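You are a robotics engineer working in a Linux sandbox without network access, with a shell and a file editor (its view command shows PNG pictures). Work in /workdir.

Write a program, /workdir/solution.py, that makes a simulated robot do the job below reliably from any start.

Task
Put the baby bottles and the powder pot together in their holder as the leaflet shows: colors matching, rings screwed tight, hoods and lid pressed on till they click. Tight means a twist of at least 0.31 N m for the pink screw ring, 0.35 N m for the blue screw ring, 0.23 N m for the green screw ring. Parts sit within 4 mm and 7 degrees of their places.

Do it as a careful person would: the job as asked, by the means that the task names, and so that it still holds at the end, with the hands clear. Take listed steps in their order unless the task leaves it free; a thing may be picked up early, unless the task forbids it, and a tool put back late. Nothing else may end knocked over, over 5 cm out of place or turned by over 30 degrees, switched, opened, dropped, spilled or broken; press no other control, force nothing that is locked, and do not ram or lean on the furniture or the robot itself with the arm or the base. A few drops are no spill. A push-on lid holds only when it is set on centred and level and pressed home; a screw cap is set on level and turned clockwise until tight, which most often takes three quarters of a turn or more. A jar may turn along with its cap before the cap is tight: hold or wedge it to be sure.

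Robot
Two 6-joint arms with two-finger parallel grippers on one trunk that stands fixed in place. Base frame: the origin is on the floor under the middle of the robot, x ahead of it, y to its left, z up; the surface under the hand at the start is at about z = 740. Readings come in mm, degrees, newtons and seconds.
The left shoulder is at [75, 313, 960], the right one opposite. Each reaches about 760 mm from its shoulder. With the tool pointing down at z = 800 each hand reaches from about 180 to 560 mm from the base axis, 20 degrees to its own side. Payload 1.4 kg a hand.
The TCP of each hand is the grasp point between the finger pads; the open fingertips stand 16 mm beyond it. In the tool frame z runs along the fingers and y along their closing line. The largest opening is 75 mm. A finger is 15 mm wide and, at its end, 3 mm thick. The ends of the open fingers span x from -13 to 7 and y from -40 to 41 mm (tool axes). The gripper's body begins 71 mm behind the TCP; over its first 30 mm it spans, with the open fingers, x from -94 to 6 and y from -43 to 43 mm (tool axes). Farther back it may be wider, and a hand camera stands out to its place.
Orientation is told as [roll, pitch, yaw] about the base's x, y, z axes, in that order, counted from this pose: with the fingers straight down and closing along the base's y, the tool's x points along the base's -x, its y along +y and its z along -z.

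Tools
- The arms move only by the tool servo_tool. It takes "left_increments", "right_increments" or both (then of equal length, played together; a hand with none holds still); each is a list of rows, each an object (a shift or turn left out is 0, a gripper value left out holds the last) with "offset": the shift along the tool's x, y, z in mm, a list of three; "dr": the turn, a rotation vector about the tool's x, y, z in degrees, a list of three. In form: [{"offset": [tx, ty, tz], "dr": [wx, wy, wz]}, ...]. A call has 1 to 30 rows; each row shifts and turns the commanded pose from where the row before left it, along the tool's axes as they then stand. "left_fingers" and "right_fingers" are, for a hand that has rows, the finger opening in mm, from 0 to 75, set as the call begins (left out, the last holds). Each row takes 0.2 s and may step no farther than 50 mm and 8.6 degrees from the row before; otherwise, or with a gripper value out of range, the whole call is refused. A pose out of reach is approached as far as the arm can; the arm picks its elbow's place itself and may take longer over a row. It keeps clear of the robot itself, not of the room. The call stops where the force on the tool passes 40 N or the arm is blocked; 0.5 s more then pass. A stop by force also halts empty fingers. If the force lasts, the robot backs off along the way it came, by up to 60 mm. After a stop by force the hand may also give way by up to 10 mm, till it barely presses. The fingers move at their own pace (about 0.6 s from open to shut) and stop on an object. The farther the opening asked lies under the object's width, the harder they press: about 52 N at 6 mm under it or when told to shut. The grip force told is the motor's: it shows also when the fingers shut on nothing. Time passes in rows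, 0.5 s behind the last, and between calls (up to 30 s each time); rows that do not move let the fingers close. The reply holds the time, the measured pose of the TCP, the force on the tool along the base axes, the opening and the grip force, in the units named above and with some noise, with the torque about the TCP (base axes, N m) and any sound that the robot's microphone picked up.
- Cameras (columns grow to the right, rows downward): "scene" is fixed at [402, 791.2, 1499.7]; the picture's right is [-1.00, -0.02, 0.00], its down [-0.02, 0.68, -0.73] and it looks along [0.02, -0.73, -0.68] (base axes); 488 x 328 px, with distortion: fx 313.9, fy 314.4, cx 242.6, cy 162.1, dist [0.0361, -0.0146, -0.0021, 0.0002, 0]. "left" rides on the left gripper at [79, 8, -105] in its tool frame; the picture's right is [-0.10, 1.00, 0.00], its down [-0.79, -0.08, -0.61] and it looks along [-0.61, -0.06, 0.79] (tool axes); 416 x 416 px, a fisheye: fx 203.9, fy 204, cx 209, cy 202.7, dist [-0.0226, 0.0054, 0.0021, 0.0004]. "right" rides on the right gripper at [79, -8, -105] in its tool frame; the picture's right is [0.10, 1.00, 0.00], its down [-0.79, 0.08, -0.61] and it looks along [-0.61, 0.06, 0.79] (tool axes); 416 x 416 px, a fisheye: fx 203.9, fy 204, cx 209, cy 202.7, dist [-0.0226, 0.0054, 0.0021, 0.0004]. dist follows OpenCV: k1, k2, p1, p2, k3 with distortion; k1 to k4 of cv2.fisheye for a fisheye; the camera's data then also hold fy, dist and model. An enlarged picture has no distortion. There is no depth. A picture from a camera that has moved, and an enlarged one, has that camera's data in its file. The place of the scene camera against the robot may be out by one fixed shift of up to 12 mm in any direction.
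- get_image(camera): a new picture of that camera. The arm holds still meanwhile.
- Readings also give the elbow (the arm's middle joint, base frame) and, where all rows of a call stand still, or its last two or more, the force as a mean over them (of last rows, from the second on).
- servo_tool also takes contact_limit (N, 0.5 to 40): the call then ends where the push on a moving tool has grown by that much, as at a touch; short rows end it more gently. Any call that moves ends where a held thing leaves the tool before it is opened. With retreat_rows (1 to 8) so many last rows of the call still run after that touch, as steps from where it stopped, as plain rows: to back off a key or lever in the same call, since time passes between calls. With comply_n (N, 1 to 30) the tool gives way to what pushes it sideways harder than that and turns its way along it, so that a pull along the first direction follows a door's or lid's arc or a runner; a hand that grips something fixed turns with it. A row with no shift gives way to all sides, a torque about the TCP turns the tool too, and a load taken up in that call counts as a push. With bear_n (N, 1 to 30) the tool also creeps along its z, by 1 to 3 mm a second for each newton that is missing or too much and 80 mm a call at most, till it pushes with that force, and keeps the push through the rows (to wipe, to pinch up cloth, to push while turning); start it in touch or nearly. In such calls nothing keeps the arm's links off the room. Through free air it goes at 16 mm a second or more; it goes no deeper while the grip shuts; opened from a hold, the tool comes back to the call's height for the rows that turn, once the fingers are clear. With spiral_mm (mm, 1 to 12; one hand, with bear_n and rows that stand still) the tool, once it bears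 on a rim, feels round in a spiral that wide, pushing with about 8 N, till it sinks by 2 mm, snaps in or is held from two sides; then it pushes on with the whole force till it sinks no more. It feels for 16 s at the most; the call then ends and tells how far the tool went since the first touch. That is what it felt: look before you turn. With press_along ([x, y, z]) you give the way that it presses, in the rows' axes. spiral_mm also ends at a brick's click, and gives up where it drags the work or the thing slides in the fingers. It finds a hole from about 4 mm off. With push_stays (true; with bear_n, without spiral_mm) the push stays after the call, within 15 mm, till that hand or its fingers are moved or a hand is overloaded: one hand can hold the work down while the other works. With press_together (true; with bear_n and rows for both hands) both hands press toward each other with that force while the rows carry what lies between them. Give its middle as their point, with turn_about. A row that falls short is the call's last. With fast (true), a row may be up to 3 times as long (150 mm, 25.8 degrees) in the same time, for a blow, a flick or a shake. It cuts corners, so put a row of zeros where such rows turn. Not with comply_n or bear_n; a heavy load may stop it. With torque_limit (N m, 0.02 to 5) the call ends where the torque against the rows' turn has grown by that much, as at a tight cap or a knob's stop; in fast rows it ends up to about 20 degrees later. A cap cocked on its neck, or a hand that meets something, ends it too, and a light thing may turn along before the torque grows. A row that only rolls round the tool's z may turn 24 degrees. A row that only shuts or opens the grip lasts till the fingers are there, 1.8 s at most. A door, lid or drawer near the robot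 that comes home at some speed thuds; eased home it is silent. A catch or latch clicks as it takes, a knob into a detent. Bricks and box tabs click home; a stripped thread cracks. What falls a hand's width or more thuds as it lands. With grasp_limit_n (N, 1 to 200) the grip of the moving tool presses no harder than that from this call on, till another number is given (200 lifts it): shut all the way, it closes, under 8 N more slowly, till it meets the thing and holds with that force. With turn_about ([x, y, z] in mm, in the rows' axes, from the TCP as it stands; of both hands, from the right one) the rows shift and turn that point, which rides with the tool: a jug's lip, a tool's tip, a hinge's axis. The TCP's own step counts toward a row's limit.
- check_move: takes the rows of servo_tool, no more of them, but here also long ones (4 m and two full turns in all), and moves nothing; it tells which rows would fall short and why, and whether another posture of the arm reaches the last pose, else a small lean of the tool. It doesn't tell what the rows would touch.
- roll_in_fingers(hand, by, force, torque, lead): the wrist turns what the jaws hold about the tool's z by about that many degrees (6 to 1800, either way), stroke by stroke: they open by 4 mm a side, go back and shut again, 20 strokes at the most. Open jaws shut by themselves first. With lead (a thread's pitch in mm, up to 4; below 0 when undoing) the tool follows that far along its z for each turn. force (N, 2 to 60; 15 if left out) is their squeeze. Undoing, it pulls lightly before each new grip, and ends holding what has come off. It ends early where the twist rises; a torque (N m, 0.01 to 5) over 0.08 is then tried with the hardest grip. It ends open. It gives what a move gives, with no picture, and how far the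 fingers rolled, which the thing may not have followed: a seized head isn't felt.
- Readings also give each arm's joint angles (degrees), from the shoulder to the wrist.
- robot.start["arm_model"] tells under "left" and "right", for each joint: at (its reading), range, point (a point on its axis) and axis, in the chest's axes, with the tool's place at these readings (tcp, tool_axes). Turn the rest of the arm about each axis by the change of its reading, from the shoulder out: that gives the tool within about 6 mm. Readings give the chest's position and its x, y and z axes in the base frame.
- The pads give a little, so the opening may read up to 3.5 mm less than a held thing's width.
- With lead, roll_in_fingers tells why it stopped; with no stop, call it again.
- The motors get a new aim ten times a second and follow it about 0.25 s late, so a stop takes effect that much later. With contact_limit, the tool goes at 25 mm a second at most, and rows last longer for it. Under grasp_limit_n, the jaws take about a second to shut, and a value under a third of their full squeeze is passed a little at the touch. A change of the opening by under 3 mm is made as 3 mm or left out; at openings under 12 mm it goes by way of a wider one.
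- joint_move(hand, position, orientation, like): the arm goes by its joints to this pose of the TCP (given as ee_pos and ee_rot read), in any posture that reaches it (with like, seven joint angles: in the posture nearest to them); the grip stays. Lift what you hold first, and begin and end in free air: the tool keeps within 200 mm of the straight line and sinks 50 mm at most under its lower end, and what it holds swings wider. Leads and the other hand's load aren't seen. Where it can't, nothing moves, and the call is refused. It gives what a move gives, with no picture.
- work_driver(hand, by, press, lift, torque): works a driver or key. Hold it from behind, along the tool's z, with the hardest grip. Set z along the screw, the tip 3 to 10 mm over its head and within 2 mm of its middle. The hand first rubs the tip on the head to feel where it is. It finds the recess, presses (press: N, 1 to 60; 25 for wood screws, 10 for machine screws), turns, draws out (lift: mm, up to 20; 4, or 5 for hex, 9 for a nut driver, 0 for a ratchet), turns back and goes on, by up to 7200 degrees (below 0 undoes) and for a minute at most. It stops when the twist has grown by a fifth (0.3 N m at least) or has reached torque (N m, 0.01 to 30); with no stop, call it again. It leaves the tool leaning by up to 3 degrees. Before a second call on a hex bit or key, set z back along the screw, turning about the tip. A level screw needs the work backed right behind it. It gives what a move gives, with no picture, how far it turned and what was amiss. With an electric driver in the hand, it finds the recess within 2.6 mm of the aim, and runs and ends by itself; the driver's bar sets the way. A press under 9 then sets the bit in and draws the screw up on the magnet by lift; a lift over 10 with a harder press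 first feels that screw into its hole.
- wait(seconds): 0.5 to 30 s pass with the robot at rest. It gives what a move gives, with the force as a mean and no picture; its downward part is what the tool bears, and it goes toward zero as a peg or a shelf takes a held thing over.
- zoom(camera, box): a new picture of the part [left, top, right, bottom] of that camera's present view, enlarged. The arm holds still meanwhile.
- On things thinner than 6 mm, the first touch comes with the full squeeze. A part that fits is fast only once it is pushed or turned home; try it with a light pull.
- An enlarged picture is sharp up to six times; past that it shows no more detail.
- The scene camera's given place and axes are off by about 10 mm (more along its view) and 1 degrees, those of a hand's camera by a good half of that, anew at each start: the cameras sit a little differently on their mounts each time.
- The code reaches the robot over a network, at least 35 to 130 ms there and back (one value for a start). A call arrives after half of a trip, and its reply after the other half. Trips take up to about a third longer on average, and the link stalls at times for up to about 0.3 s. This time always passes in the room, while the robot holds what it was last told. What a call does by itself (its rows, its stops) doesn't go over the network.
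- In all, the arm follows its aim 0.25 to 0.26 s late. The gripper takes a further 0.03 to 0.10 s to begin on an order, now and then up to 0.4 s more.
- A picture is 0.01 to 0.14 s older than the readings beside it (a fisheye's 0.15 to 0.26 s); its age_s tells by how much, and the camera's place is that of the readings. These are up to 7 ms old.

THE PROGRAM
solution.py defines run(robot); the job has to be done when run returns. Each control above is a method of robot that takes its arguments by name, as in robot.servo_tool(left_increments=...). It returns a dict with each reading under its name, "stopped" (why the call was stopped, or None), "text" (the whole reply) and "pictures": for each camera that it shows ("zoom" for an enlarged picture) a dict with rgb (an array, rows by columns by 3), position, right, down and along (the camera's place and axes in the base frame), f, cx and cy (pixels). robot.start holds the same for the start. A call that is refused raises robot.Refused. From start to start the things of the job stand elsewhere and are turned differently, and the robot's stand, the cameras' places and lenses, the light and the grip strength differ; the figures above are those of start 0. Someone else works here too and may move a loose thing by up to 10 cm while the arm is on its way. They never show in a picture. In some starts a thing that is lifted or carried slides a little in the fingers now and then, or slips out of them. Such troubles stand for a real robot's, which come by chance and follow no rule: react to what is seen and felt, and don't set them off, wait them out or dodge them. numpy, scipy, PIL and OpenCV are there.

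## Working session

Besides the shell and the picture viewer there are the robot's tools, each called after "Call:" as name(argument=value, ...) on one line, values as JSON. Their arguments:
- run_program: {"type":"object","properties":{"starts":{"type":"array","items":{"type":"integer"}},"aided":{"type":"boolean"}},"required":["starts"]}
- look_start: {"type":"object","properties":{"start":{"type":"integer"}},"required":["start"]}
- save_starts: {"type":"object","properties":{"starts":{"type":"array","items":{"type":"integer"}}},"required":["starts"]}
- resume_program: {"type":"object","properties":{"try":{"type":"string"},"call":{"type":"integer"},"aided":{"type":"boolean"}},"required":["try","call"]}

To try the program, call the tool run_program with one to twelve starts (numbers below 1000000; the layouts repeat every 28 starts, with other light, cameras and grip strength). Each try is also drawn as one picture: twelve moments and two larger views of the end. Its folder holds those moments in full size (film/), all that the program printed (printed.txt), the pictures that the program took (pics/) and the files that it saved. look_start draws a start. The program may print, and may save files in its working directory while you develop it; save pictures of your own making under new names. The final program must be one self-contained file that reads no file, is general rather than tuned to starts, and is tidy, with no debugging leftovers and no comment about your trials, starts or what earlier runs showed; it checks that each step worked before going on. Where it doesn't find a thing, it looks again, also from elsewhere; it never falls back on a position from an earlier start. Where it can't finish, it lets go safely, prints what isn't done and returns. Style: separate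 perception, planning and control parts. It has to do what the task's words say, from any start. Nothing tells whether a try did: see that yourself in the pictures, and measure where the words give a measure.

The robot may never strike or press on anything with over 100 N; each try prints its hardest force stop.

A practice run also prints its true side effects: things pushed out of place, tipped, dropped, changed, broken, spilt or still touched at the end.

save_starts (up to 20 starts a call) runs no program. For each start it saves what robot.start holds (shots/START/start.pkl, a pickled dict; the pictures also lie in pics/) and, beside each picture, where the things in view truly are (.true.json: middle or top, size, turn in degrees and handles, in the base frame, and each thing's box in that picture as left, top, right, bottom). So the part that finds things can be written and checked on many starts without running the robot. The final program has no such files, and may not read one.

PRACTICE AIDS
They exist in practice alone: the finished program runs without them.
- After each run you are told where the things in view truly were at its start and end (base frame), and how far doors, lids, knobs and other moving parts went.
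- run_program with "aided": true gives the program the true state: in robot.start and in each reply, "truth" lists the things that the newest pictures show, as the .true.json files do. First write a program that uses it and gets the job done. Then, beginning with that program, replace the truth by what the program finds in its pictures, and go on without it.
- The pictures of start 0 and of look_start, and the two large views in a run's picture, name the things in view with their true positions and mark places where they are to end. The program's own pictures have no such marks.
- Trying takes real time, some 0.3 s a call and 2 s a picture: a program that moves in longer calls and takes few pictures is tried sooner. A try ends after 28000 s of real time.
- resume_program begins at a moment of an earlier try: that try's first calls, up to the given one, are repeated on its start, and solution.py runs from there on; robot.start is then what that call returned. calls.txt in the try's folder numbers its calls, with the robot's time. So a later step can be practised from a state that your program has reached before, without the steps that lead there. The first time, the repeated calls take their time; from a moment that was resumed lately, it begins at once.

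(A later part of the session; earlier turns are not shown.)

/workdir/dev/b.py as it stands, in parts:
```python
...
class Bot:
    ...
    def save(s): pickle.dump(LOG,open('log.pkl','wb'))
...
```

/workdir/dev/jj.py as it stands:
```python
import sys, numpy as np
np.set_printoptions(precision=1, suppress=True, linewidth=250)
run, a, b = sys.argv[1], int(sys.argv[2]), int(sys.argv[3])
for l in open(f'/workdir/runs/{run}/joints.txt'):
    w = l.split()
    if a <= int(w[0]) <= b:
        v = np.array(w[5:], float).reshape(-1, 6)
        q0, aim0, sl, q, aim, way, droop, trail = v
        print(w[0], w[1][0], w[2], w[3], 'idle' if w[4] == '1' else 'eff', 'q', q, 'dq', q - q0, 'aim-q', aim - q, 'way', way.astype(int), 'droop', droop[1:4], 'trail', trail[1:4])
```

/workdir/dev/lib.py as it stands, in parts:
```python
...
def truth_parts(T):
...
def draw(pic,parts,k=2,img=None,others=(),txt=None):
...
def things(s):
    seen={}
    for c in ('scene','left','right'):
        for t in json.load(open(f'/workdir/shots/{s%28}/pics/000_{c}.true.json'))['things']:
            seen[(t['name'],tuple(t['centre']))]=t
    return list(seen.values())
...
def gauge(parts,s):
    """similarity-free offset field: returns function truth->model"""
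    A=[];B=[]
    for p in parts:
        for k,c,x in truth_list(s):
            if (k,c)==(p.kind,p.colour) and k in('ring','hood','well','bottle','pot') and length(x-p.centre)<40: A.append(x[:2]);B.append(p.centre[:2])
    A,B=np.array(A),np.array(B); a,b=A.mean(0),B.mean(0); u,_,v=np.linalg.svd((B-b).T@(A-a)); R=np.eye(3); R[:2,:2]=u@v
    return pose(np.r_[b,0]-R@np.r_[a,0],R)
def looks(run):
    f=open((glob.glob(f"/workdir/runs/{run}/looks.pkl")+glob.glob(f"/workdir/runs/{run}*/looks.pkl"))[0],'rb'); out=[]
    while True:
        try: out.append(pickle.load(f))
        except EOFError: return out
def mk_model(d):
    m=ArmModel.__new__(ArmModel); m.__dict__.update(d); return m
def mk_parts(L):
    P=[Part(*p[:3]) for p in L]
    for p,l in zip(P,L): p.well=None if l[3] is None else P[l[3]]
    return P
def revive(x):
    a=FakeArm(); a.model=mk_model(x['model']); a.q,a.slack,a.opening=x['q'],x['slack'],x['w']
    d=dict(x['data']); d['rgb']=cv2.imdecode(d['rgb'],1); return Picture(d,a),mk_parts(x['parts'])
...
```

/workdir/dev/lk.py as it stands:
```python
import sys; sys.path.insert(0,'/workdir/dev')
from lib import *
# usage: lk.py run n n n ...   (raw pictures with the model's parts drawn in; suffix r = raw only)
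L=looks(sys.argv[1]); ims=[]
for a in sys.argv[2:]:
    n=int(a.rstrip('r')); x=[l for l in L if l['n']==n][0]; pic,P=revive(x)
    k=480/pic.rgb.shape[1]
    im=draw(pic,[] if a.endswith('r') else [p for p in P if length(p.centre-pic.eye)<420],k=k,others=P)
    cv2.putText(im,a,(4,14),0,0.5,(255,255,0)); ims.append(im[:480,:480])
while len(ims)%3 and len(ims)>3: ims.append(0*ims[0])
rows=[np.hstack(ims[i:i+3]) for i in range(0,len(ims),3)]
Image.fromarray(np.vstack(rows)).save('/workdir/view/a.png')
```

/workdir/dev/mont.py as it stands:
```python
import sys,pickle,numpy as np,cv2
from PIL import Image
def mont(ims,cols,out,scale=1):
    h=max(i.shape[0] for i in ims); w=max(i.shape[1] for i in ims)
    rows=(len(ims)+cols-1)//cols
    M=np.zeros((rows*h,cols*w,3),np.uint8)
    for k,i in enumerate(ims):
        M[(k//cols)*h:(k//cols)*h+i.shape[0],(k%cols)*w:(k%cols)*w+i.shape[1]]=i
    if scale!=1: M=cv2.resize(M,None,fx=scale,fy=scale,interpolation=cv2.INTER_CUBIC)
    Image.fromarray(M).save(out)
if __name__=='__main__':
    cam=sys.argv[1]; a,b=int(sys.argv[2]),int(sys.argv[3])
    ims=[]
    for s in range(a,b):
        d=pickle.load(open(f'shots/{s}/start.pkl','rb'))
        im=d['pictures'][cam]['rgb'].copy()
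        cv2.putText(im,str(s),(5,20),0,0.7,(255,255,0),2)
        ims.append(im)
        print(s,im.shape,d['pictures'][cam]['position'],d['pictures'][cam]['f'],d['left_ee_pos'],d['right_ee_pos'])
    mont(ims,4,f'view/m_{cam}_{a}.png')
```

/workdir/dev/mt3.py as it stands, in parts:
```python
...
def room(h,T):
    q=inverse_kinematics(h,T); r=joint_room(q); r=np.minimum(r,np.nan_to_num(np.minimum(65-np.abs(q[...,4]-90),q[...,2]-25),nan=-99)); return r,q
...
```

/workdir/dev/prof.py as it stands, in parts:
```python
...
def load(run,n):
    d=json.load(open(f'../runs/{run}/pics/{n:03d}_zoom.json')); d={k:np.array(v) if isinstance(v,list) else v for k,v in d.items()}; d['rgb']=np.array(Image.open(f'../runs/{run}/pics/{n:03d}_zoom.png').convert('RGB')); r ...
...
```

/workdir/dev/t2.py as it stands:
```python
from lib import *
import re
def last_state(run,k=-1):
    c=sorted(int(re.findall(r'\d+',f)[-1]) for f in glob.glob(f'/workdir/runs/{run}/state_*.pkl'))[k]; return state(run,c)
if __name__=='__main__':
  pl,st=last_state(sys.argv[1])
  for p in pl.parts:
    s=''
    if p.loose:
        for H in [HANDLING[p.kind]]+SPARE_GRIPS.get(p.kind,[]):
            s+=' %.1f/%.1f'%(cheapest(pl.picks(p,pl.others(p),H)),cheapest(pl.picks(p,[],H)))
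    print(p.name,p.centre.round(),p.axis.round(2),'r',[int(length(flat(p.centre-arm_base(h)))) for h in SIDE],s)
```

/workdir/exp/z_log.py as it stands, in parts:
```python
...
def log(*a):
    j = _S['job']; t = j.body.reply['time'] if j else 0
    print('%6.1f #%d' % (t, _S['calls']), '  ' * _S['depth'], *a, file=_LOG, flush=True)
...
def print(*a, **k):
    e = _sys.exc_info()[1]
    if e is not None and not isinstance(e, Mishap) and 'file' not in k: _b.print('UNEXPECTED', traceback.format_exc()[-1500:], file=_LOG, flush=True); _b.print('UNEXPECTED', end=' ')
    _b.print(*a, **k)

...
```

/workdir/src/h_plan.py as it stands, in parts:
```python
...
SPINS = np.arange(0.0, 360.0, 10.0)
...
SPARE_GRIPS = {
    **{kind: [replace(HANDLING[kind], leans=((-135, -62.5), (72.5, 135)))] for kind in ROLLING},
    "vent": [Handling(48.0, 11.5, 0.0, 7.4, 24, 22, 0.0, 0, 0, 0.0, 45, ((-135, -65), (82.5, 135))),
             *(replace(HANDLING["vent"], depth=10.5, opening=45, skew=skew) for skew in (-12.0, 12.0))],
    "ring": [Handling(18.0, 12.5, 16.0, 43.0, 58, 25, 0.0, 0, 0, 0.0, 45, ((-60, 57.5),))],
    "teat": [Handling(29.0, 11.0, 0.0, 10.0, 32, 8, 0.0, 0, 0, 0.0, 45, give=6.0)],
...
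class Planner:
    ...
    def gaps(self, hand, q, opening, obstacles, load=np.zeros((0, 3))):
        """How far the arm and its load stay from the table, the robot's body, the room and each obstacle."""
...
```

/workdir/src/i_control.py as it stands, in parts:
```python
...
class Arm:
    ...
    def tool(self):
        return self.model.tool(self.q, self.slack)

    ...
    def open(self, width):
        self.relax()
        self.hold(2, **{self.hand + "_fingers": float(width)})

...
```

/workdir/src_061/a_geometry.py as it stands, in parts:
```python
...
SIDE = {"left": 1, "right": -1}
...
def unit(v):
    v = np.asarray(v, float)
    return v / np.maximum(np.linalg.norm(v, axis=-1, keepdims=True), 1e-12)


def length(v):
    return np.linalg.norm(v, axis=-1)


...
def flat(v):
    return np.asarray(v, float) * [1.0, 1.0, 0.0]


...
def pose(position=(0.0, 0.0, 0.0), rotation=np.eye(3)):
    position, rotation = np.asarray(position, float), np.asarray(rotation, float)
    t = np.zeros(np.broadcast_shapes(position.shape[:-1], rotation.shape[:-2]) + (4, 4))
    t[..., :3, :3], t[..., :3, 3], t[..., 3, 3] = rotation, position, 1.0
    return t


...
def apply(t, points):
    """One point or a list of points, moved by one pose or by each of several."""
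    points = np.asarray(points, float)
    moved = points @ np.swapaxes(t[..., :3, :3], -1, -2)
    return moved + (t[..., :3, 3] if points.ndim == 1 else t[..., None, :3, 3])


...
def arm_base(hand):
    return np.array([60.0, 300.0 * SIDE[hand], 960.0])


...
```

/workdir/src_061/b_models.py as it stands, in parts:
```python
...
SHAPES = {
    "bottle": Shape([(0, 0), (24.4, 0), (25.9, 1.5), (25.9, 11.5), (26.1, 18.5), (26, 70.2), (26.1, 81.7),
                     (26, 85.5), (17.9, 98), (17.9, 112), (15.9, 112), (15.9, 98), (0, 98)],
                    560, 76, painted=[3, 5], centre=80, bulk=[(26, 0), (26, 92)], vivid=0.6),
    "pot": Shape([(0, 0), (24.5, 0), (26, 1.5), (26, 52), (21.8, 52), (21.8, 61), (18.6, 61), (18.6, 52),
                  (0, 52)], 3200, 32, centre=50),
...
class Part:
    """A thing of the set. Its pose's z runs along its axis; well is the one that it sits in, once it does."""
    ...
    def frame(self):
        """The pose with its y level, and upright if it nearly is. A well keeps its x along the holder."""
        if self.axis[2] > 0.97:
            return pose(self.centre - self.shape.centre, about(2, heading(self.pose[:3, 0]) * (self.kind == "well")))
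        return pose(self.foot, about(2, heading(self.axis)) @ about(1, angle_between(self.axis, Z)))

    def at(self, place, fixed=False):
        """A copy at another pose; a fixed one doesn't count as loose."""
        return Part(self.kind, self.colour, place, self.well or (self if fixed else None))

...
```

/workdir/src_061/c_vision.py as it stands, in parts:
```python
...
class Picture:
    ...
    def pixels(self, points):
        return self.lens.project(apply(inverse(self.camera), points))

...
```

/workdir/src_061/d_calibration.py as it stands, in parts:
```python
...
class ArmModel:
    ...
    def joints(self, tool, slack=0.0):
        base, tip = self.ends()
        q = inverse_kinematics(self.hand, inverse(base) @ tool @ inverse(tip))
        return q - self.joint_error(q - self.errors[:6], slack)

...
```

View /workdir/runs/063_start207/film.png

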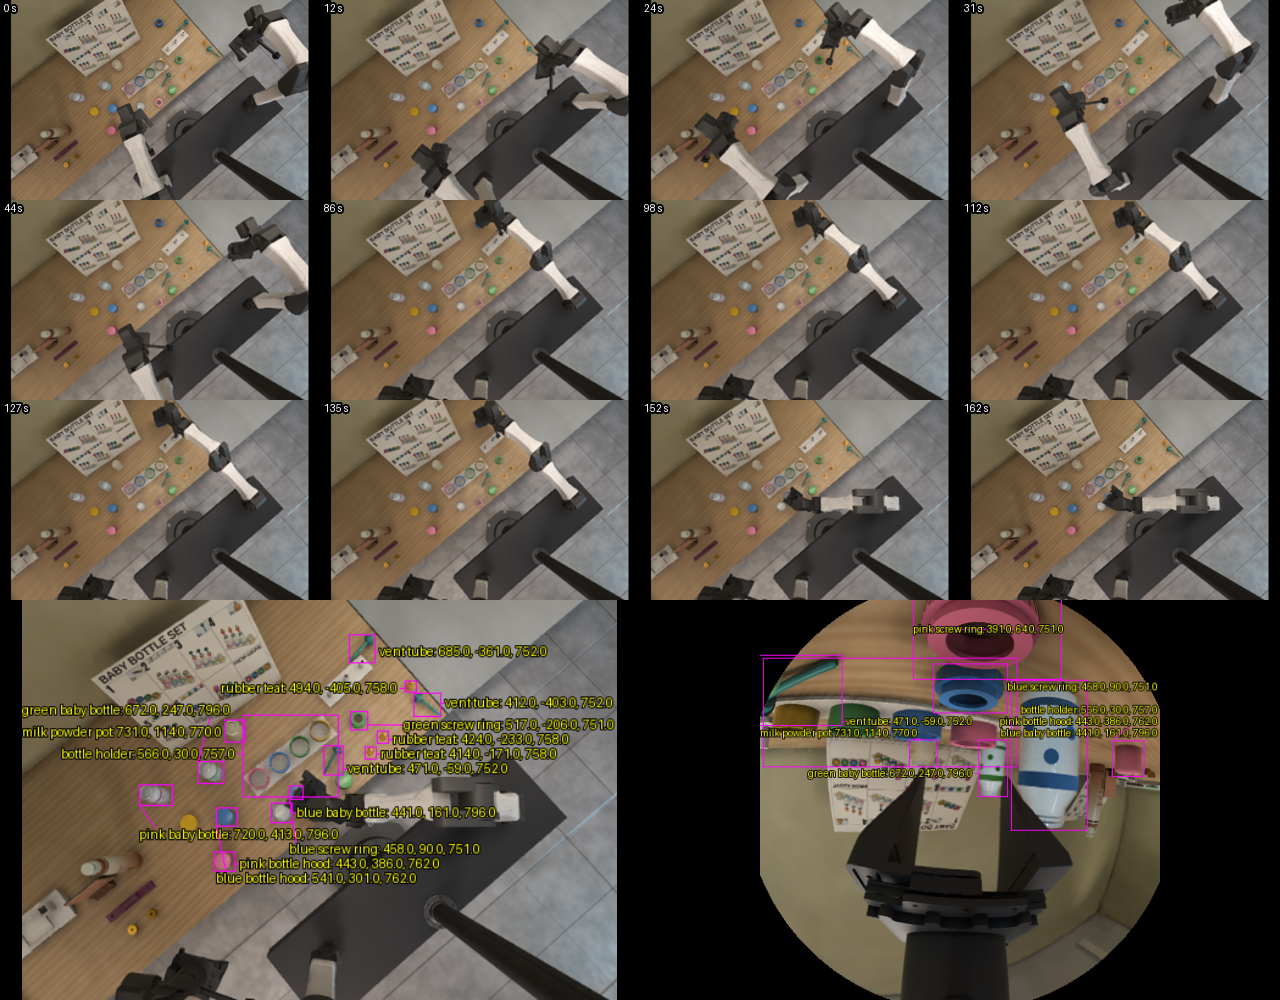

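```bash
cd /workdir; python3 dev/jj.py 063_start207 44 56; ls runs/063_start207/film; python3 - <<'E'
import sys; sys.path.insert(0,'/workdir/dev')
from lib import *
L=looks('063_start207')
for n in (22,25,26):
    x=L[n]
    print(n,[(p[0],p[1],apply(p[2],SHAPES[p[0]].centre).round(),p[2][:3,2].round(2)) for p in x['parts'] if p[2][1,3]<-200])
E
```

```text
45 r move 3 idle q [ 3.4 82.6 19.4 16.4 94.7  7.3] dq [ 1.3  3.1 -4.3 -2.2  9.2  6.6] aim-q [ 0.2 -0.   1.2 -0.6  0.4  0.4] way [ 1  1 -1 -1  1  1] droop [-0.1  0.   0. ] trail [0.7 0.5 0.4]
48 r move 8 idle q [ 3.2 84.  22.6 11.7 94.7  7. ] dq [-0.1  1.3  3.2 -4.7 -0.  -0.3] aim-q [ 0.   2.2  0.8 -1.1  0.  -0.3] way [ 0  1  1 -1  0 -1] droop [-0.1  0.   0. ] trail [0.7 0.5 0.4]
49 r move 9 idle q [ 3.2 84.2 22.9  8.7 94.6  7.2] dq [-0.1  0.2  0.3 -3.  -0.1  0.2] aim-q [ 0.1  5.  -0.5 -0.4  0.1  0.5] way [ 0  1 -1 -1  0  1] droop [ 1.2  0.2 -0.6] trail [0.8 0.6 0.5]
50 r move 10 idle q [ 3.2 84.4 22.5  8.8 94.6  7.1] dq [-0.   0.2 -0.3  0.2  0.  -0.1] aim-q [ 0.1  5.8 -0.2  1.   0.4  0.1] way [ 0  1 -1  1  1  0] droop [2.2 0.1 0. ] trail [0.9 0.6 0.4]
51 r move 10 idle q [ 3.2 86.5 18.2 11.  94.7  7.1] dq [-0.   2.1 -4.3  2.2  0.1 -0. ] aim-q [ 0.1  3.9  4.3 -0.6  0.5  0.1] way [ 0  1 -1  1  1  0] droop [2.2 0.3 0.5] trail [1.1 0.5 0.5]
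53 r move 11 idle q [ 3.4 84.5 22.2  8.8 94.7  7.1] dq [ 0.3 -1.5  3.8 -2.7  0.1 -0.1] aim-q [0.2 4.7 1.2 0.4 0.5 0.1] way [ 1  1  1 -1  1  0] droop [1.1 0.2 0.3] trail [1.1 0.5 0.5]
54 r move 10 idle q [ 3.  85.  21.3  9.3 94.6  7.2] dq [-0.4  0.5 -0.9  0.5 -0.1  0.1] aim-q [-0.1  5.5  1.4  1.3  0.2 -0. ] way [-1  1 -1  1  0  0] droop [2.2 0.6 0.8] trail [1.2 0.6 0.4]
55 r move 6 idle q [ 3.2 79.7 24.9 12.5 94.6  7.2] dq [ 0.2 -5.3  3.6  3.2 -0.   0. ] aim-q [ 0.1 -1.   0.6 -0.7  0.1 -0.1] way [ 1 -1 -1  1  0  0] droop [2.3 0.7 0.8] trail [1.3 0.5 0.4]
56 r move 1 idle q [ 3.2 80.  28.6 10.6 94.8  7.2] dq [-0.   0.3  3.6 -1.9  0.3 -0. ] aim-q [-0.1  1.5 -1.1  0.5  0.4 -0. ] way [ 0  1  1 -1  1  0] droop [ 0.2  1.1 -1. ] trail [1.3 0.4 0.3]
00_0s.png
01_12s.png
02_24s.png
03_31s.png
04_44s.png
05_86s.png
06_98s.png
07_112s.png
08_127s.png
09_135s.png
10_152s.png
11_162s.png
22 [('ring', 'green', array([ 516., -206.,  755.]), array([0., 0., 1.])), ('vent', 'teal', array([ 447., -395.,  757.]), array([0.96, 0.25, 0.16])), ('teat', 'amber', array([ 423., -233.,  748.]), array([0., 0., 1.])), ('teat', 'amber', array([ 493., -404.,  748.]), array([0., 0., 1.])), ('ring', 'blue', array([ 781., -263.,  755.]), array([0., 0., 1.])), ('vent', 'teal', array([ 671., -398.,  757.]), array([ 0.02, -0.99,  0.15]))]
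25 [('ring', 'green', array([ 516., -206.,  755.]), array([0., 0., 1.])), ('vent', 'teal', array([ 447., -395.,  757.]), array([0.96, 0.25, 0.16])), ('teat', 'amber', array([ 423., -233.,  748.]), array([0., 0., 1.])), ('teat', 'amber', array([ 493., -404.,  748.]), array([0., 0., 1.])), ('ring', 'blue', array([ 795., -272.,  755.]), array([-0., -0.,  1.])), ('vent', 'teal', array([ 671., -398.,  757.]), array([ 0.02, -0.99,  0.15]))]
26 [('ring', 'green', array([ 516., -206.,  755.]), array([0., 0., 1.])), ('vent', 'teal', array([ 447., -395.,  757.]), array([0.96, 0.25, 0.16])), ('teat', 'amber', array([ 423., -233.,  748.]), array([0., 0., 1.])), ('teat', 'amber', array([ 493., -404.,  748.]), array([0., 0., 1.])), ('ring', 'blue', array([ 796., -273.,  755.]), array([-0.,  0.,  1.])), ('vent', 'teal', array([ 671., -398.,  757.]), array([ 0.02, -0.99,  0.15]))]
```

```bash
cd /workdir; python3 - <<'E'
from PIL import Image
ims=[Image.open(f'runs/063_start207/film/{n}.png') for n in ('04_44s','06_98s','11_162s')]
print(ims[0].size)
w,h=ims[0].size
out=Image.new('RGB',(1500,500))
for i,im in enumerate(ims): out.paste(im.crop((int(w*.42),0,int(w*.42)+h//2,h//2)).resize((500,500),Image.BICUBIC),(500*i,0))
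out.save('view/b.png')
E
cd dev; OMP_NUM_THREADS=1 python3 lk.py 063_start207 8 14 22 2>&1 | tail -3
```

```text
(640, 400)
```

View /workdir/view/b.png

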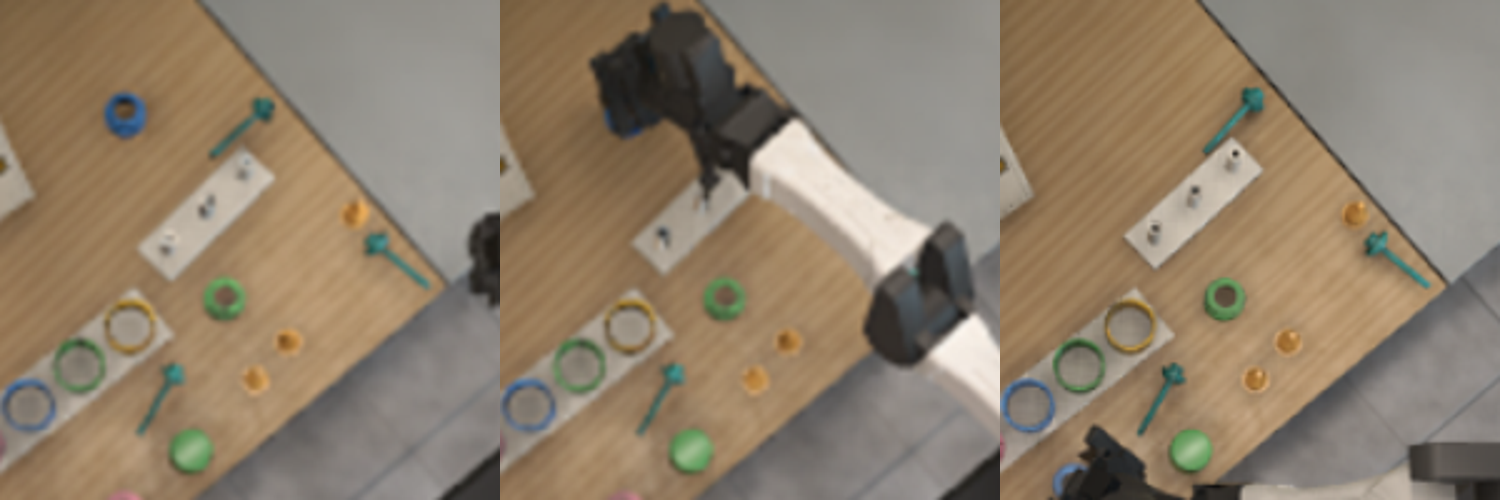

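```bash
cd /workdir; cat src/f_room.py; python3 - <<'E'
import json
for s in range(28):
    seen={}
    for c in ('scene','left','right'):
        for t in json.load(open(f'shots/{s}/pics/000_{c}.true.json'))['things']:
            seen[t['name']]=t
    print(s,[(n,t['centre'],t.get('size')) for n,t in seen.items() if not any(k in n for k in ('bottle','ring','teat','vent tube','pot'))][:4])
E
```

```text
# =============================================================================
# Perception: what else stands on the table
# =============================================================================

POST_HEIGHT, POST_RADIUS, POST_PITCH = 45.0, 9.0, 68.5
STAND_HALF = (95.0, 30.0)


class Room:
    """A map of heights. Space is empty where the pictures show the bare table or the floor through it."""
    CELL = 5.0
    ORIGIN = np.array([50.0, -850.0, TABLE])
    SIZE = (180, 340, 72)

    def __init__(self, pictures, parts):
        self.ground = self.ORIGIN + self.CELL * np.moveaxis(np.indices(self.SIZE[:2] + (1,)), 0, -1)[:, :, 0]
        views = [picture.open_view(parts) for picture in pictures]
        woods = [ndimage.binary_erosion(picture.colour("wood") > 0.5) for picture in pictures]
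        hits, looks = self.votes(pictures, [np.logical_and(woods, views), views])
        labels, _ = ndimage.label(ndimage.binary_opening(hits >= np.maximum(2, 0.4 * looks), iterations=2))
        self.wood = labels == np.bincount(labels[labels > 0]).argmax()
        table = cv2.convexHull(np.argwhere(self.wood)[:, ::-1].astype(np.int32))
        table = cv2.fillConvexPoly(np.zeros(self.SIZE[:2], np.uint8), table, 1) > 0
        inner, bare = ndimage.binary_erosion(table, iterations=4), ndimage.binary_erosion(self.wood, iterations=3)
        clear, telling = [], []
        for picture, wood, view in zip(pictures, woods, views):
            pixels = picture.grid(1)
            behind = self.cells(picture.on_level(pixels, TABLE))[:2]
            beside = ~inner[behind] & (picture.rays(pixels)[..., 2] < -0.6) & (picture.colour("grey") > 0.5)
            clear.append(view & (wood | beside))
            telling.append(view & bare[behind])
        self.heights = self.carve(pictures, views, clear, telling)
        self.posts = self.find_posts(pictures, [picture.open_view() for picture in pictures])
        self.wood |= table & np.any([self.under(part, 25.0) for part in parts], 0)
        self.forget(parts)

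    def cells(self, points):
        index = np.clip(np.round((points - self.ORIGIN) / self.CELL), 0, np.array(self.SIZE) - 1).astype(int)
        return tuple(np.moveaxis(index, -1, 0))

    def votes(self, pictures, masks, height=0.0, where=True):
        """For each list of masks, one mask a picture: on how many of them each cell lies at a height."""
        rows, columns = np.nonzero(np.broadcast_to(where, self.SIZE[:2]))
        points = self.ground[rows, columns] + height * Z
        counts = np.zeros((len(masks),) + self.SIZE[:2], int)
        for picture, *own in zip(pictures, *masks):
            pixels = picture.pixels(points)
            shown = picture.lens.covers(pixels) & (length(points - picture.eye) < 750)
            u, v = np.round(pixels[shown]).astype(int).T
            counts[:, rows[shown], columns[shown]] += np.array([mask[v, u] for mask in own])
        return counts

    def carve(self, pictures, views, clear, telling):
        """A column is solid up to where it is first seen through, or as high as it hides bare table."""
        hiding = np.logical_and(telling, np.logical_not(clear))
        heights, base, solid = np.zeros(self.SIZE[:2]), True, True
        for height in np.arange(0.0, self.CELL * self.SIZE[2] - 60, 8.0):
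            hits, looks, hides, tells = self.votes(pictures, [clear, views, hiding, telling], height, base)
            thinnest = np.ones(2 * [int(max(2, height / 30))])
            solid = ndimage.binary_opening(solid & (hits < np.maximum(2, 0.3 * looks)) & (hits < looks), thinnest)
            tall = ndimage.binary_opening((hides > 0.8 * tells) & (tells > 1), thinnest)
            heights[solid | tall] = 1.1 * height + 4.0
            base = heights > 0
        return base * ndimage.grey_dilation(ndimage.grey_closing(heights, (4, 4)), (2, 2))

    def find_posts(self, pictures, views):
        """The three hollow posts of the vents' stand, told by their dark mouths; none if they don't show."""
        low = np.kron(ndimage.binary_dilation((self.heights > 0) & (self.heights < 150), iterations=2), np.ones((2, 2)))
        index = np.argwhere(low)
        points = self.ORIGIN + np.c_[(index - 0.5) * self.CELL / 2, np.full(len(index), POST_HEIGHT)]
        darkness, looks = np.zeros((2,) + low.shape)
        for picture, view in zip(pictures, views):
            light, pixels = np.log(picture.rgb.mean(-1) + 5), picture.pixels(points)
            shown = picture.lens.covers(pixels) & (length(points - picture.eye) < 500)
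            u, v = np.round(pixels[shown]).astype(int).T
            darkness[tuple(index[shown].T)] += ((cv2.GaussianBlur(light, (0, 0), 3.0) - light) * view)[v, u]
            looks[tuple(index[shown].T)] += view[v, u]
        darkness = ndimage.grey_dilation(darkness / (looks + 1), (2, 2))
        steps = POST_PITCH * direction(np.arange(0.0, 180.0, 2.0))[:, None] * [[-1], [0], [1]]
        middles = np.argsort(-darkness[tuple(index.T)])[:400]
        trios = np.round(index[middles, None, None] + steps[..., :2] * 2 / self.CELL).astype(int)
        scores = ndimage.map_coordinates(darkness, np.moveaxis(trios, -1, 0), order=0)
        best = np.unravel_index(np.sqrt(np.maximum(scores, 0)).sum(-1).argmax(), scores.shape[:2])
        return points[middles[best[0]]] + steps[best[1]] if np.median(scores[best]) > 0.15 else np.zeros((0, 3))

    def under(self, part, margin):
        """The cells over which a part lies."""
        spine = apply(part.pose, np.linspace(0, part.shape.height, 12)[:, None] * Z)
        radius = 8.0 if part.kind == "vent" and part.axis[2] < 0.9 else part.shape.reach
        return length(flat(self.ground[:, :, None] - spine)).min(-1) < radius + margin

    def forget(self, parts):
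        """Takes out of the map what is known to be parts of the set."""
        for part in parts:
            self.heights[self.under(part, 6.0)] = 0.0
        stand = self.stand_distance(self.ground)
        self.heights[stand < 22] = 0.0
        filled = self.CELL * np.arange(self.SIZE[2]) < self.heights[..., None] - 5.0
        self.distances = (self.CELL * ndimage.distance_transform_edt(~filled) - self.CELL / 2).astype(np.float32)
        self.bare = self.CELL * ndimage.distance_transform_edt(self.wood & (self.heights == 0) & (stand > 0))

    def stand_distance(self, points):
        distance = np.full(points.shape[:-1], 99.0)
        if len(self.posts):
            near = length(points - self.posts[1]) < 170
            x, y, z = ((points[near] - self.posts[1]) @ about(2, heading(self.posts[2] - self.posts[0]))).T
            plate = np.c_[np.abs(x) - STAND_HALF[0], np.abs(y) - STAND_HALF[1], z + POST_HEIGHT - PLATE]
            posts = np.c_[np.hypot(np.minimum(np.abs(x), np.abs(np.abs(x) - POST_PITCH)), y) - POST_RADIUS, z - 2]
            distance[near] = np.minimum(length(np.maximum(plate, 0)), length(np.maximum(posts, 0)))
        return distance

    def distance(self, points):
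        return np.minimum(self.distances[self.cells(points)], self.stand_distance(points))

    def space(self, points):
        """How far the bare table reaches round each point."""
        return self.bare[self.cells(points)[:2]]
0 []
1 []
2 []
3 []
4 []
5 []
6 []
7 []
8 []
9 []
10 []
11 []
12 []
13 []
14 []
15 []
16 []
17 []
18 []
19 []
20 []
21 []
22 []
23 []
24 []
25 []
26 []
27 []
```

```bash
cd /workdir/dev; cat > t4.py <<'E'
from t2 import *
for run in ['063_start%d'%s for s in (123,179,207,151,67,95,39,11)]:
    L=looks(run); x=L[-1]
    fs=glob.glob(f'/workdir/runs/{run}/room.pkl')
    print(run, fs)
for run in ('061_start123','060_start95'):
    pl,st=last_state(run); print(run, pl.room.posts)
    ring=[p for p in pl.parts if p.name=='blue ring'][0]
    r=ring.at(pose([794,-272,740])); H=SPARE_GRIPS['ring'][0]
    i=np.argmin(np.abs(H.lean-57.5)); tools=r.frame@H.grasps[i]
    q=pl.models['right'].joints(tools)
    for k in np.flatnonzero(np.isfinite(q[:,2])):
        print(SPINS[k], q[k].round(1), pl.gaps('right',q[k:k+1],58,[])[:,0].round(1), apply(tools[k],[82,-8,-122]).round())
E
OMP_NUM_THREADS=1 python3 t4.py
```

```text
063_start123 []
063_start179 []
063_start207 []
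063_start151 []
063_start67 []
063_start95 []
063_start39 []
063_start11 []
061_start123 [[ 618.53 -329.58  785.  ]
 [ 613.75 -261.25  785.  ]
 [ 608.97 -192.92  785.  ]]
0.0 [ 3.4 85.8 27.7  5.7 95.   7.3] [  9.2 428.5   1.2] [ 637. -280.  767.]
10.0 [ 1.2 87.2 24.7  7.5 84.8  0.7] [  9.2 430.8   1.2] [ 640. -307.  767.]
060_start95 [[ 620.91 -331.87  785.  ]
 [ 613.75 -263.75  785.  ]
 [ 606.59 -195.63  785.  ]]
0.0 [ 3.4 85.  29.2  4.8 94.9  7.2] [  9.2 428.5   1. ] [ 637. -280.  767.]
10.0 [ 1.2 86.4 26.5  6.5 84.7  0.6] [  9.2 430.8   1.2] [ 640. -307.  767.]
```

```bash
cd /workdir; sed -n 60,110p src/d_calibration.py; sed -n 20,45p src/a_geometry.py; grep -n "def take_stock" -B75 -A40 src/e_search.py
```

```text
        x = least_squares(misfit, x, loss="soft_l1").x
    return mount(x)


class ArmModel:
    """Turns joint readings into the tool's true pose and back; it also knows its camera's mount and tint.

    The errors are, in turn: joint offsets, joint sag per N m, the base's shift and lean, the tool's shift and lean.
    """
    USUAL = np.array([0, 0, 0, 0, 0, 0, 0, 0.03, 0, 0.3, 0, 0, 0, 0, 0, 0, 0, 0, 0, 0, 0, 0, 0, 0], float)
    SPREAD = np.array([0.7, 0.8, 1.2, 2.2, 2.2, 2.2, 0.01, 0.04, 0.15, 0.4, 0.5, 0.01,
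                       10, 8, 5, 0.2, 0.4, 0.01, 1, 1, 2, 0.3, 0.3, 0.3])
    PLAY = np.array([0.16, 0.045, 0.025, 0.05, 0.06, 0.06])

    def __init__(self, hand, mount):
        self.hand, self.mount = hand, mount
        self.errors, self.tint = self.USUAL.copy(), WOOD_TINT

    def joint_error(self, q, slack):
        return self.errors[:6] + self.errors[6:12] * gravity_load(self.hand, q) - self.PLAY * slack

    def ends(self):
        base = turned(pose(), turn(self.errors[15:18]), arm_base(self.hand))
        return shifted(base, self.errors[12:15]), pose(self.errors[18:21], turn(self.errors[21:24]))

    def tool(self, q, slack=0.0):
        base, tip = self.ends()
        return base @ forward(self.hand, q + self.joint_error(q, slack)) @ tip

    def joints(self, tool, slack=0.0):
        base, tip = self.ends()
        q = inverse_kinematics(self.hand, inverse(base) @ tool @ inverse(tip))
        return q - self.joint_error(q - self.errors[:6], slack)

    def nearest(self, tool, most=8):
        """Joint angles for tool poses; at the end of its reach the tool leans outward by a few degrees at most."""
        q, tcp = self.joints(tool), tool[..., :3, 3]
        sideways = np.cross(unit(flat(tcp - arm_base(self.hand))), Z)
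        for lean in range(1, int(most) + 1):
            short = (joint_room(q) < 1) | ~(q[..., 2] > 21)
            if not short.any():
                break
            leaning = self.joints(turned(tool, turn(lean * sideways), tcp))
            q = np.where((short & (joint_room(leaning) > joint_room(q)))[..., None], leaning, q)
        return q
# Geometry
# =============================================================================

X, Y, Z = np.eye(3)
TABLE = 740.0
SIDE = {"left": 1, "right": -1}
DOWN = np.diag([-1.0, 1.0, -1.0])

UPPER_ARM = 264.0
FOREARM = np.array([245.0, 0.0, 60.0])
WRIST_LINK = 74.0
WRIST_TO_TCP = np.array([44.0, 0.0, 166.3])
JOINT_MIN = np.array([-148.0, -88.0, 14.0, -88.0, 2.0, -118.0])
JOINT_MAX = np.array([173.0, 118.0, 175.0, 88.0, 178.0, 118.0])
# Degrees per N m by which a joint gives: unseen by its motor, and in all with the motor's soft control.
FLEX = np.array([0.06, 0.06, 0.07, 0.5, 0.5, 0.5])
GIVE = FLEX + np.degrees(1 / np.array([80.0, 80.0, 80.0, 10.0, 10.0, 10.0]))


def unit(v):
    v = np.asarray(v, float)
    return v / np.maximum(np.linalg.norm(v, axis=-1, keepdims=True), 1e-12)


def length(v):
    return np.linalg.norm(v, axis=-1)
122-    return spots + x[len(models) * size:].reshape(-1, 3)
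123-
124-
125-def gather(sightings, wanted, radius):
126-    """The best supported place for each wanted part, as lists of sightings; no two share a place."""
127-    centres = np.array([s.part.centre for s in sightings]).reshape(-1, 3)
128-    groups = []
129-    for seed, centre in zip(sightings, centres):
130-        near = [s for s, gap in zip(sightings, length(flat(centres - centre)))
131-                if gap < radius and (s.kind, s.colour) == (seed.kind, seed.colour)]
132-        groups.append(list({id(s.picture): s for s in sorted(near, key=lambda s: s.score)}.values()))
133-    groups.sort(key=lambda group: -sum(s.score ** 4 for s in group))
134-    tracks, missing, taken = [], list(wanted), []
135-    for group in groups:
136-        centre = np.median([s.part.centre for s in group], 0)
137-        if (group[0].kind, group[0].colour) in missing and all(length(flat(centre - t)) > 28 for t in taken):
138-            missing.remove((group[0].kind, group[0].colour))
139-            tracks.append(group)
140-            taken.append(centre)
141-    return tracks
142-
143-
144-def merged(track, centre=None):
145-    """One part out of its sightings."""
146-    parts = [sighting.part for sighting in track]
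147-    weights = np.array([s.score ** 4 / length(s.seen[:3, 3]) ** 2 for s in track])
148-    axes = np.array([part.axis for part in parts])
149-    leader = max(axes, key=lambda axis: weights[angle_between(axes, axis) < 20].sum())
150-    weights = weights * (angle_between(axes, leader) < 20)
151-    axis = unit(weights @ axes) if leader[2] < 0.9 else Z
152-    centre = weights @ np.array([part.centre for part in parts]) / weights.sum() if centre is None else centre
153-    return parts[0].at(pose(centre - parts[0].shape.centre[2] * axis, align(Z, axis)))
154-
155-
156-def holder_wells(middle, azimuth):
157-    return [Part("well", colour, resting_pose(middle + offset * direction(azimuth), azimuth, 0, PLATE))
158-            for colour, offset in zip(WELL_ORDER, WELL_OFFSETS)]
159-
160-
161-def holder_through(wells):
162-    """All wells of the holder, from two or more of them that agree; none if there are no such."""
163-    for count in (4, 3, 2):
164-        for some in itertools.combinations(wells, count):
165-            offsets = np.array([WELL_OFFSETS[WELL_ORDER.index(well.colour)] for well in some])
166-            feet = np.array([flat(well.foot) for well in some])
167-            azimuth = heading((offsets - offsets.mean()) @ feet)
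168-            middles = feet - np.outer(offsets, direction(azimuth))
169-            if np.ptp(offsets) > 0 and length(middles - middles.mean(0)).max() < 7:
170-                return holder_wells(middles.mean(0), azimuth)
171-    return []
172-
173-
174-def cross_check(pictures, parts, known=()):
175-    """Sightings of the parts in all the pictures that should show them."""
176-    sightings = [judge(picture, part, 5.0, [*known, *(p for p in parts if length(p.centre - part.centre) > 40)], 1.5)
177-                 for part in parts for picture in pictures
178-                 if length(part.centre - picture.eye) < 620 and picture.sees(part.centre)]
179-    return [sighting for sighting in sightings if sighting.score > 0.42]
180-
181-
182-def seek(pictures, wanted, known, fallen):
183-    """Those of the wanted parts on which two or more of the pictures agree."""
184-    sightings = [s for picture in pictures for s in detect(picture, wanted, known, True, fallen)]
185-    leads = [merged(track) for track in gather(sightings, 4 * wanted, 16.0)]
186-    sightings = [sighting for lead in leads for sighting in cross_check(pictures, [lead], known)]
187-    return [merged(track) for track in gather(sightings, wanted, 16.0) if len(track) > 1]
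188-
189-
190-def lacking(parts, stacks=STACKS):
191-    wanted = kit(stacks)
192-    for part in parts:
193-        wanted.remove((part.kind, part.colour))
194-    return wanted
195-
196-
197:def take_stock(pictures):
198-    """Calibrates the arms on the survey's pictures and tells where the parts are."""
199-    for model in {picture.model for picture in pictures}:
200-        model.tint = wood_tint([picture for picture in pictures if picture.model is model])
201-    sightings = [sighting for picture in pictures for sighting in detect(picture, KIT)]
202-    single = [item for item in KIT if KIT.count(item) == 1]
203-    for wanted, radius, least in ((single, 60.0, 0.55), (KIT, 20.0, 0.5)):
204-        tracks = gather([s for s in sightings if s.score > least], wanted, radius)
205-        calibrate(pictures, [track for track in tracks if len(track) > 1])
206-    leads = [merged(track) for track in gather(sightings, KIT + 2 * [("teat", "amber")], 16.0)]
207-    tracks = [track for track in gather(cross_check(pictures, leads), KIT, 16.0) if len(track) > 1]
208-    parts = [merged(track, centre) for track, centre in zip(tracks, calibrate(pictures, tracks))]
209-    parts = holder_through([p for p in parts if p.kind == "well"]) + [p for p in parts if p.kind != "well"]
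210-    return parts + seek(pictures, lacking(parts), parts, False)
```

```bash
cd /workdir/dev; cat > g1.py <<'E'
from lib import *
import re
rows=[]
for folder in sorted(glob.glob('/workdir/runs/05[4-6]_*')+glob.glob('/workdir/runs/06[01]_*')):
    run=folder.split('/')[-1]
    if not os.path.exists(folder+'/looks.pkl'): continue
    s=int(run.split('start')[1])
    f=open(folder+'/looks.pkl','rb'); L=[]
    while True:
        try:
            x=pickle.load(f); x['data'].pop('rgb'); L.append(x)
        except EOFError: break
    first=[x for x in L if x['parts']]
    if not first: continue
    G=gauge(mk_parts(first[0]['parts']),s)
    seen={}
    for l in open(folder+'/log.txt'):
        m=re.search(r'judge pic(\d+) Sight ([\d.]+) (\w+) (\w+)@\[([^\]]*)\]/(\d+) d\[[^\]]*\] \[([^\[]*) \[([^\]]*)\] yaw \S+ tilt (\S+) z\[([^\]]*)\]',l)
        if not m: continue
        n,sc,col,kind=int(m[1]),float(m[2]),m[3],m[4]
        if kind not in('ring','hood','lid','teat','pot','bottle') or sc<0.7 or int(m[6])>3 or kind not in m[7]: continue
        c=np.array(m[5].split(),float); t=np.array(m[8].split(','),float); z0=float(m[10].split(',')[0])
        t=apply(G,np.r_[t[:2],z0]+SHAPES[kind].centre)
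        if length(c-t)>30: continue
        if n not in seen or sc>seen[n]['score']:
            x=L[n]; seen[n]=dict(run=run,n=n,score=sc,kind=kind,seen=c,true=t,q=x['q'],slack=x['slack'],hand=x['hand'],model=x['model'])
    rows+=list(seen.values()); print(run,len(seen),G[:2,3].round(1))
pickle.dump(rows,open('g1.pkl','wb'))
E
OMP_NUM_THREADS=1 python3 g1.py 2>&1 | tail -40
```

```text
054_start33 13 [0.  1.5]
054_start35 19 [3.1 0.3]
054_start39 13 [-2.3 -0.2]
054_start40 12 [12.8  2.2]
055_start39 5 [-0.8  0.1]
055_start40 5 [12.7  1.8]
056_start43 10 [-1.2 -1.7]
056_start44 17 [-7.6 -1.2]
056_start67 14 [-2.  -0.8]
056_start68 13 [13.5  2.3]
060_start82 13 [-0.5  1.9]
060_start84 17 [-0.1 -1. ]
060_start85 16 [-4.1 -1.8]
060_start86 13 [4.6 2.4]
060_start90 12 [-2.   1.1]
060_start92 15 [-7.1  0.6]
060_start95 10 [-2.1 -0.5]
060_start99 17 [-0.5 -1.5]
061_start101 18 [ 2.  -0.6]
061_start102 12 [-8.1 -2.7]
061_start114 15 [4.6 1.9]
061_start123 16 [-2.1 -0.4]
061_start93 14 [-1.2 -0.2]
061_start94 17 [-4.8  2.1]
061_start97 16 [-1.7 -1.1]
061_start98 16 [ 5.4 -4. ]
```

```bash
cd /workdir/dev; cat > g2.py <<'E'
from lib import *
rows=pickle.load(open('g1.pkl','rb'))
out=[]
for r in rows:
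    h=r['hand']; m=mk_model(r['model']); T=m.tool(r['q'],r['slack']); rad=unit(flat(r['true']-arm_base(h))); lat=np.cross(Z,rad)*SIDE[h]
    e=r['seen']-r['true']; lean=np.degrees(np.arctan2(T[:3,2]@rad,-T[2,2]))
    out.append((length(flat(r['true']-arm_base(h))),lean,r['q'][2],r['q'][3],r['q'][5],e@rad,e@lat,e[2],SIDE[h]))
out=np.array(out)
for side in (1,-1):
  for lo,hi in ((200,350),(350,450),(450,530),(530,600),(600,660),(660,700),(700,800)):
    o=out[(out[:,0]>=lo)&(out[:,0]<hi)&(out[:,8]==side)]
    if len(o): print(side,lo,hi,len(o),'lean %.0f q3 %.0f q4 %.0f'%tuple(o[:,1:4].mean(0)),'mean',o[:,5:8].mean(0),'sd',o[:,5:8].std(0))
print(out[out[:,0]>660].round(1))
E
OMP_NUM_THREADS=1 python3 g2.py
```

```text
1 200 350 20 lean 2 q3 108 q4 46 mean [1.35 1.48 1.12] sd [0.95 1.48 0.97]
1 350 450 66 lean 3 q3 80 q4 56 mean [1.63 1.95 1.23] sd [2.85 2.2  1.46]
1 450 530 43 lean 5 q3 45 q4 69 mean [1.49 1.69 2.01] sd [3.02 2.37 1.36]
1 530 600 19 lean 21 q3 36 q4 60 mean [1.33 1.32 2.01] sd [1.7  2.36 1.76]
1 600 660 15 lean 38 q3 37 q4 41 mean [2.57 0.95 3.05] sd [6.84 3.24 2.79]
1 660 700 5 lean 50 q3 33 q4 30 mean [-2.   -1.06  2.66] sd [1.35 2.24 1.14]
-1 200 350 41 lean 1 q3 114 q4 41 mean [ 1.56 -0.3   0.78] sd [1.92 0.95 1.11]
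-1 350 450 82 lean 3 q3 84 q4 52 mean [ 0.48 -0.83  1.05] sd [1.93 1.61 1.3 ]
-1 450 530 36 lean 5 q3 48 q4 67 mean [ 0.37 -0.17  1.52] sd [1.9  2.03 1.12]
-1 530 600 12 lean 24 q3 36 q4 53 mean [ 0.46 -0.69  2.56] sd [1.69 2.56 1.35]
-1 600 660 11 lean 40 q3 40 q4 32 mean [ 0.6  -0.71  2.68] sd [2.83 1.99 1.47]
-1 660 700 2 lean 50 q3 39 q4 21 mean [-0.66  1.06  3.2 ] sd [0.26 0.17 0.9 ]
-1 700 800 4 lean 58 q3 32 q4 11 mean [11.24  6.63  7.75] sd [1.68 1.16 2.3 ]
[[666.6  48.3  24.4  37.5   3.1  -4.5  -2.8   2.9   1. ]
 [720.2  57.   32.6  10.9   1.1  10.1   6.7   3.9  -1. ]
 [677.9  53.1  32.7  20.9 -17.8  -0.9   0.9   4.1  -1. ]
 [666.6  51.1  31.4  31.4   2.7  -1.9  -2.2   2.5   1. ]
 [668.8  46.   46.2  21.2  18.1  -0.4   1.2   2.3  -1. ]
 [667.   47.3  45.8  17.9  -4.1  -0.8   3.2   4.7   1. ]
 [666.8  50.4  33.8  30.    2.8  -0.7  -0.7   1.7   1. ]
 [666.8  50.7  31.8  31.3   2.6  -2.1  -2.8   1.5   1. ]
 [720.5  55.4  32.2  13.2   1.1  11.6   6.2   8.6  -1. ]
 [720.5  57.6  25.9  14.6   0.8  13.8   8.4  10.   -1. ]
 [744.7  60.1  36.5   5.8   7.2   9.5   5.2   8.5  -1. ]]
```

```bash
cd /workdir/dev; cat > t5.py <<'E'
from lib import *
L=looks(sys.argv[1]); ims=[]
for n in map(int,sys.argv[2:]):
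    pic,parts=revive(L[n]); tp=[Part(*t) for t in truth_parts(things(11))]
    im=draw(pic,tp,2 if pic.lens.fisheye else 1.73)
    if pic.lens.fisheye:
        for a,b in (([340,-440,740],[1000,-440,740]),([1000,-440,740],[1000,600,740])):
            for p in pic.pixels(np.linspace(a,b,80)): cv2.circle(im,tuple(((p+.5)*2).astype(int)),1,(0,255,0),-1)
    ims.append(cv2.resize(im,(800,800))); print(n,L[n]['q'],pic.eye, L[n]['model']['errors'].round(2))
Image.fromarray(np.hstack(ims)).save('/workdir/view/a.png')
E
OMP_NUM_THREADS=1 python3 t5.py 063_start11 22 24
```

```text
22 [ 2.28 74.37 34.32 13.04 85.62  0.81] [ 641.1  -293.55  829.9 ] [-0.64  0.09 -0.35  4.22 -2.55 -5.4   0.    0.03 -0.04  0.37  0.01  0.   13.55  0.49 -4.17 -0.26 -0.62 -0.   -0.53  0.44  0.56 -0.16 -0.3  -0.08]
24 [ 1.68 77.99 28.9  11.5  85.    0.72] [ 656.05 -295.52  824.31] [-0.64  0.09 -0.35  4.22 -2.55 -5.4   0.    0.03 -0.04  0.37  0.01  0.   13.55  0.49 -4.17 -0.26 -0.62 -0.   -0.53  0.44  0.56 -0.16 -0.3  -0.08]
```

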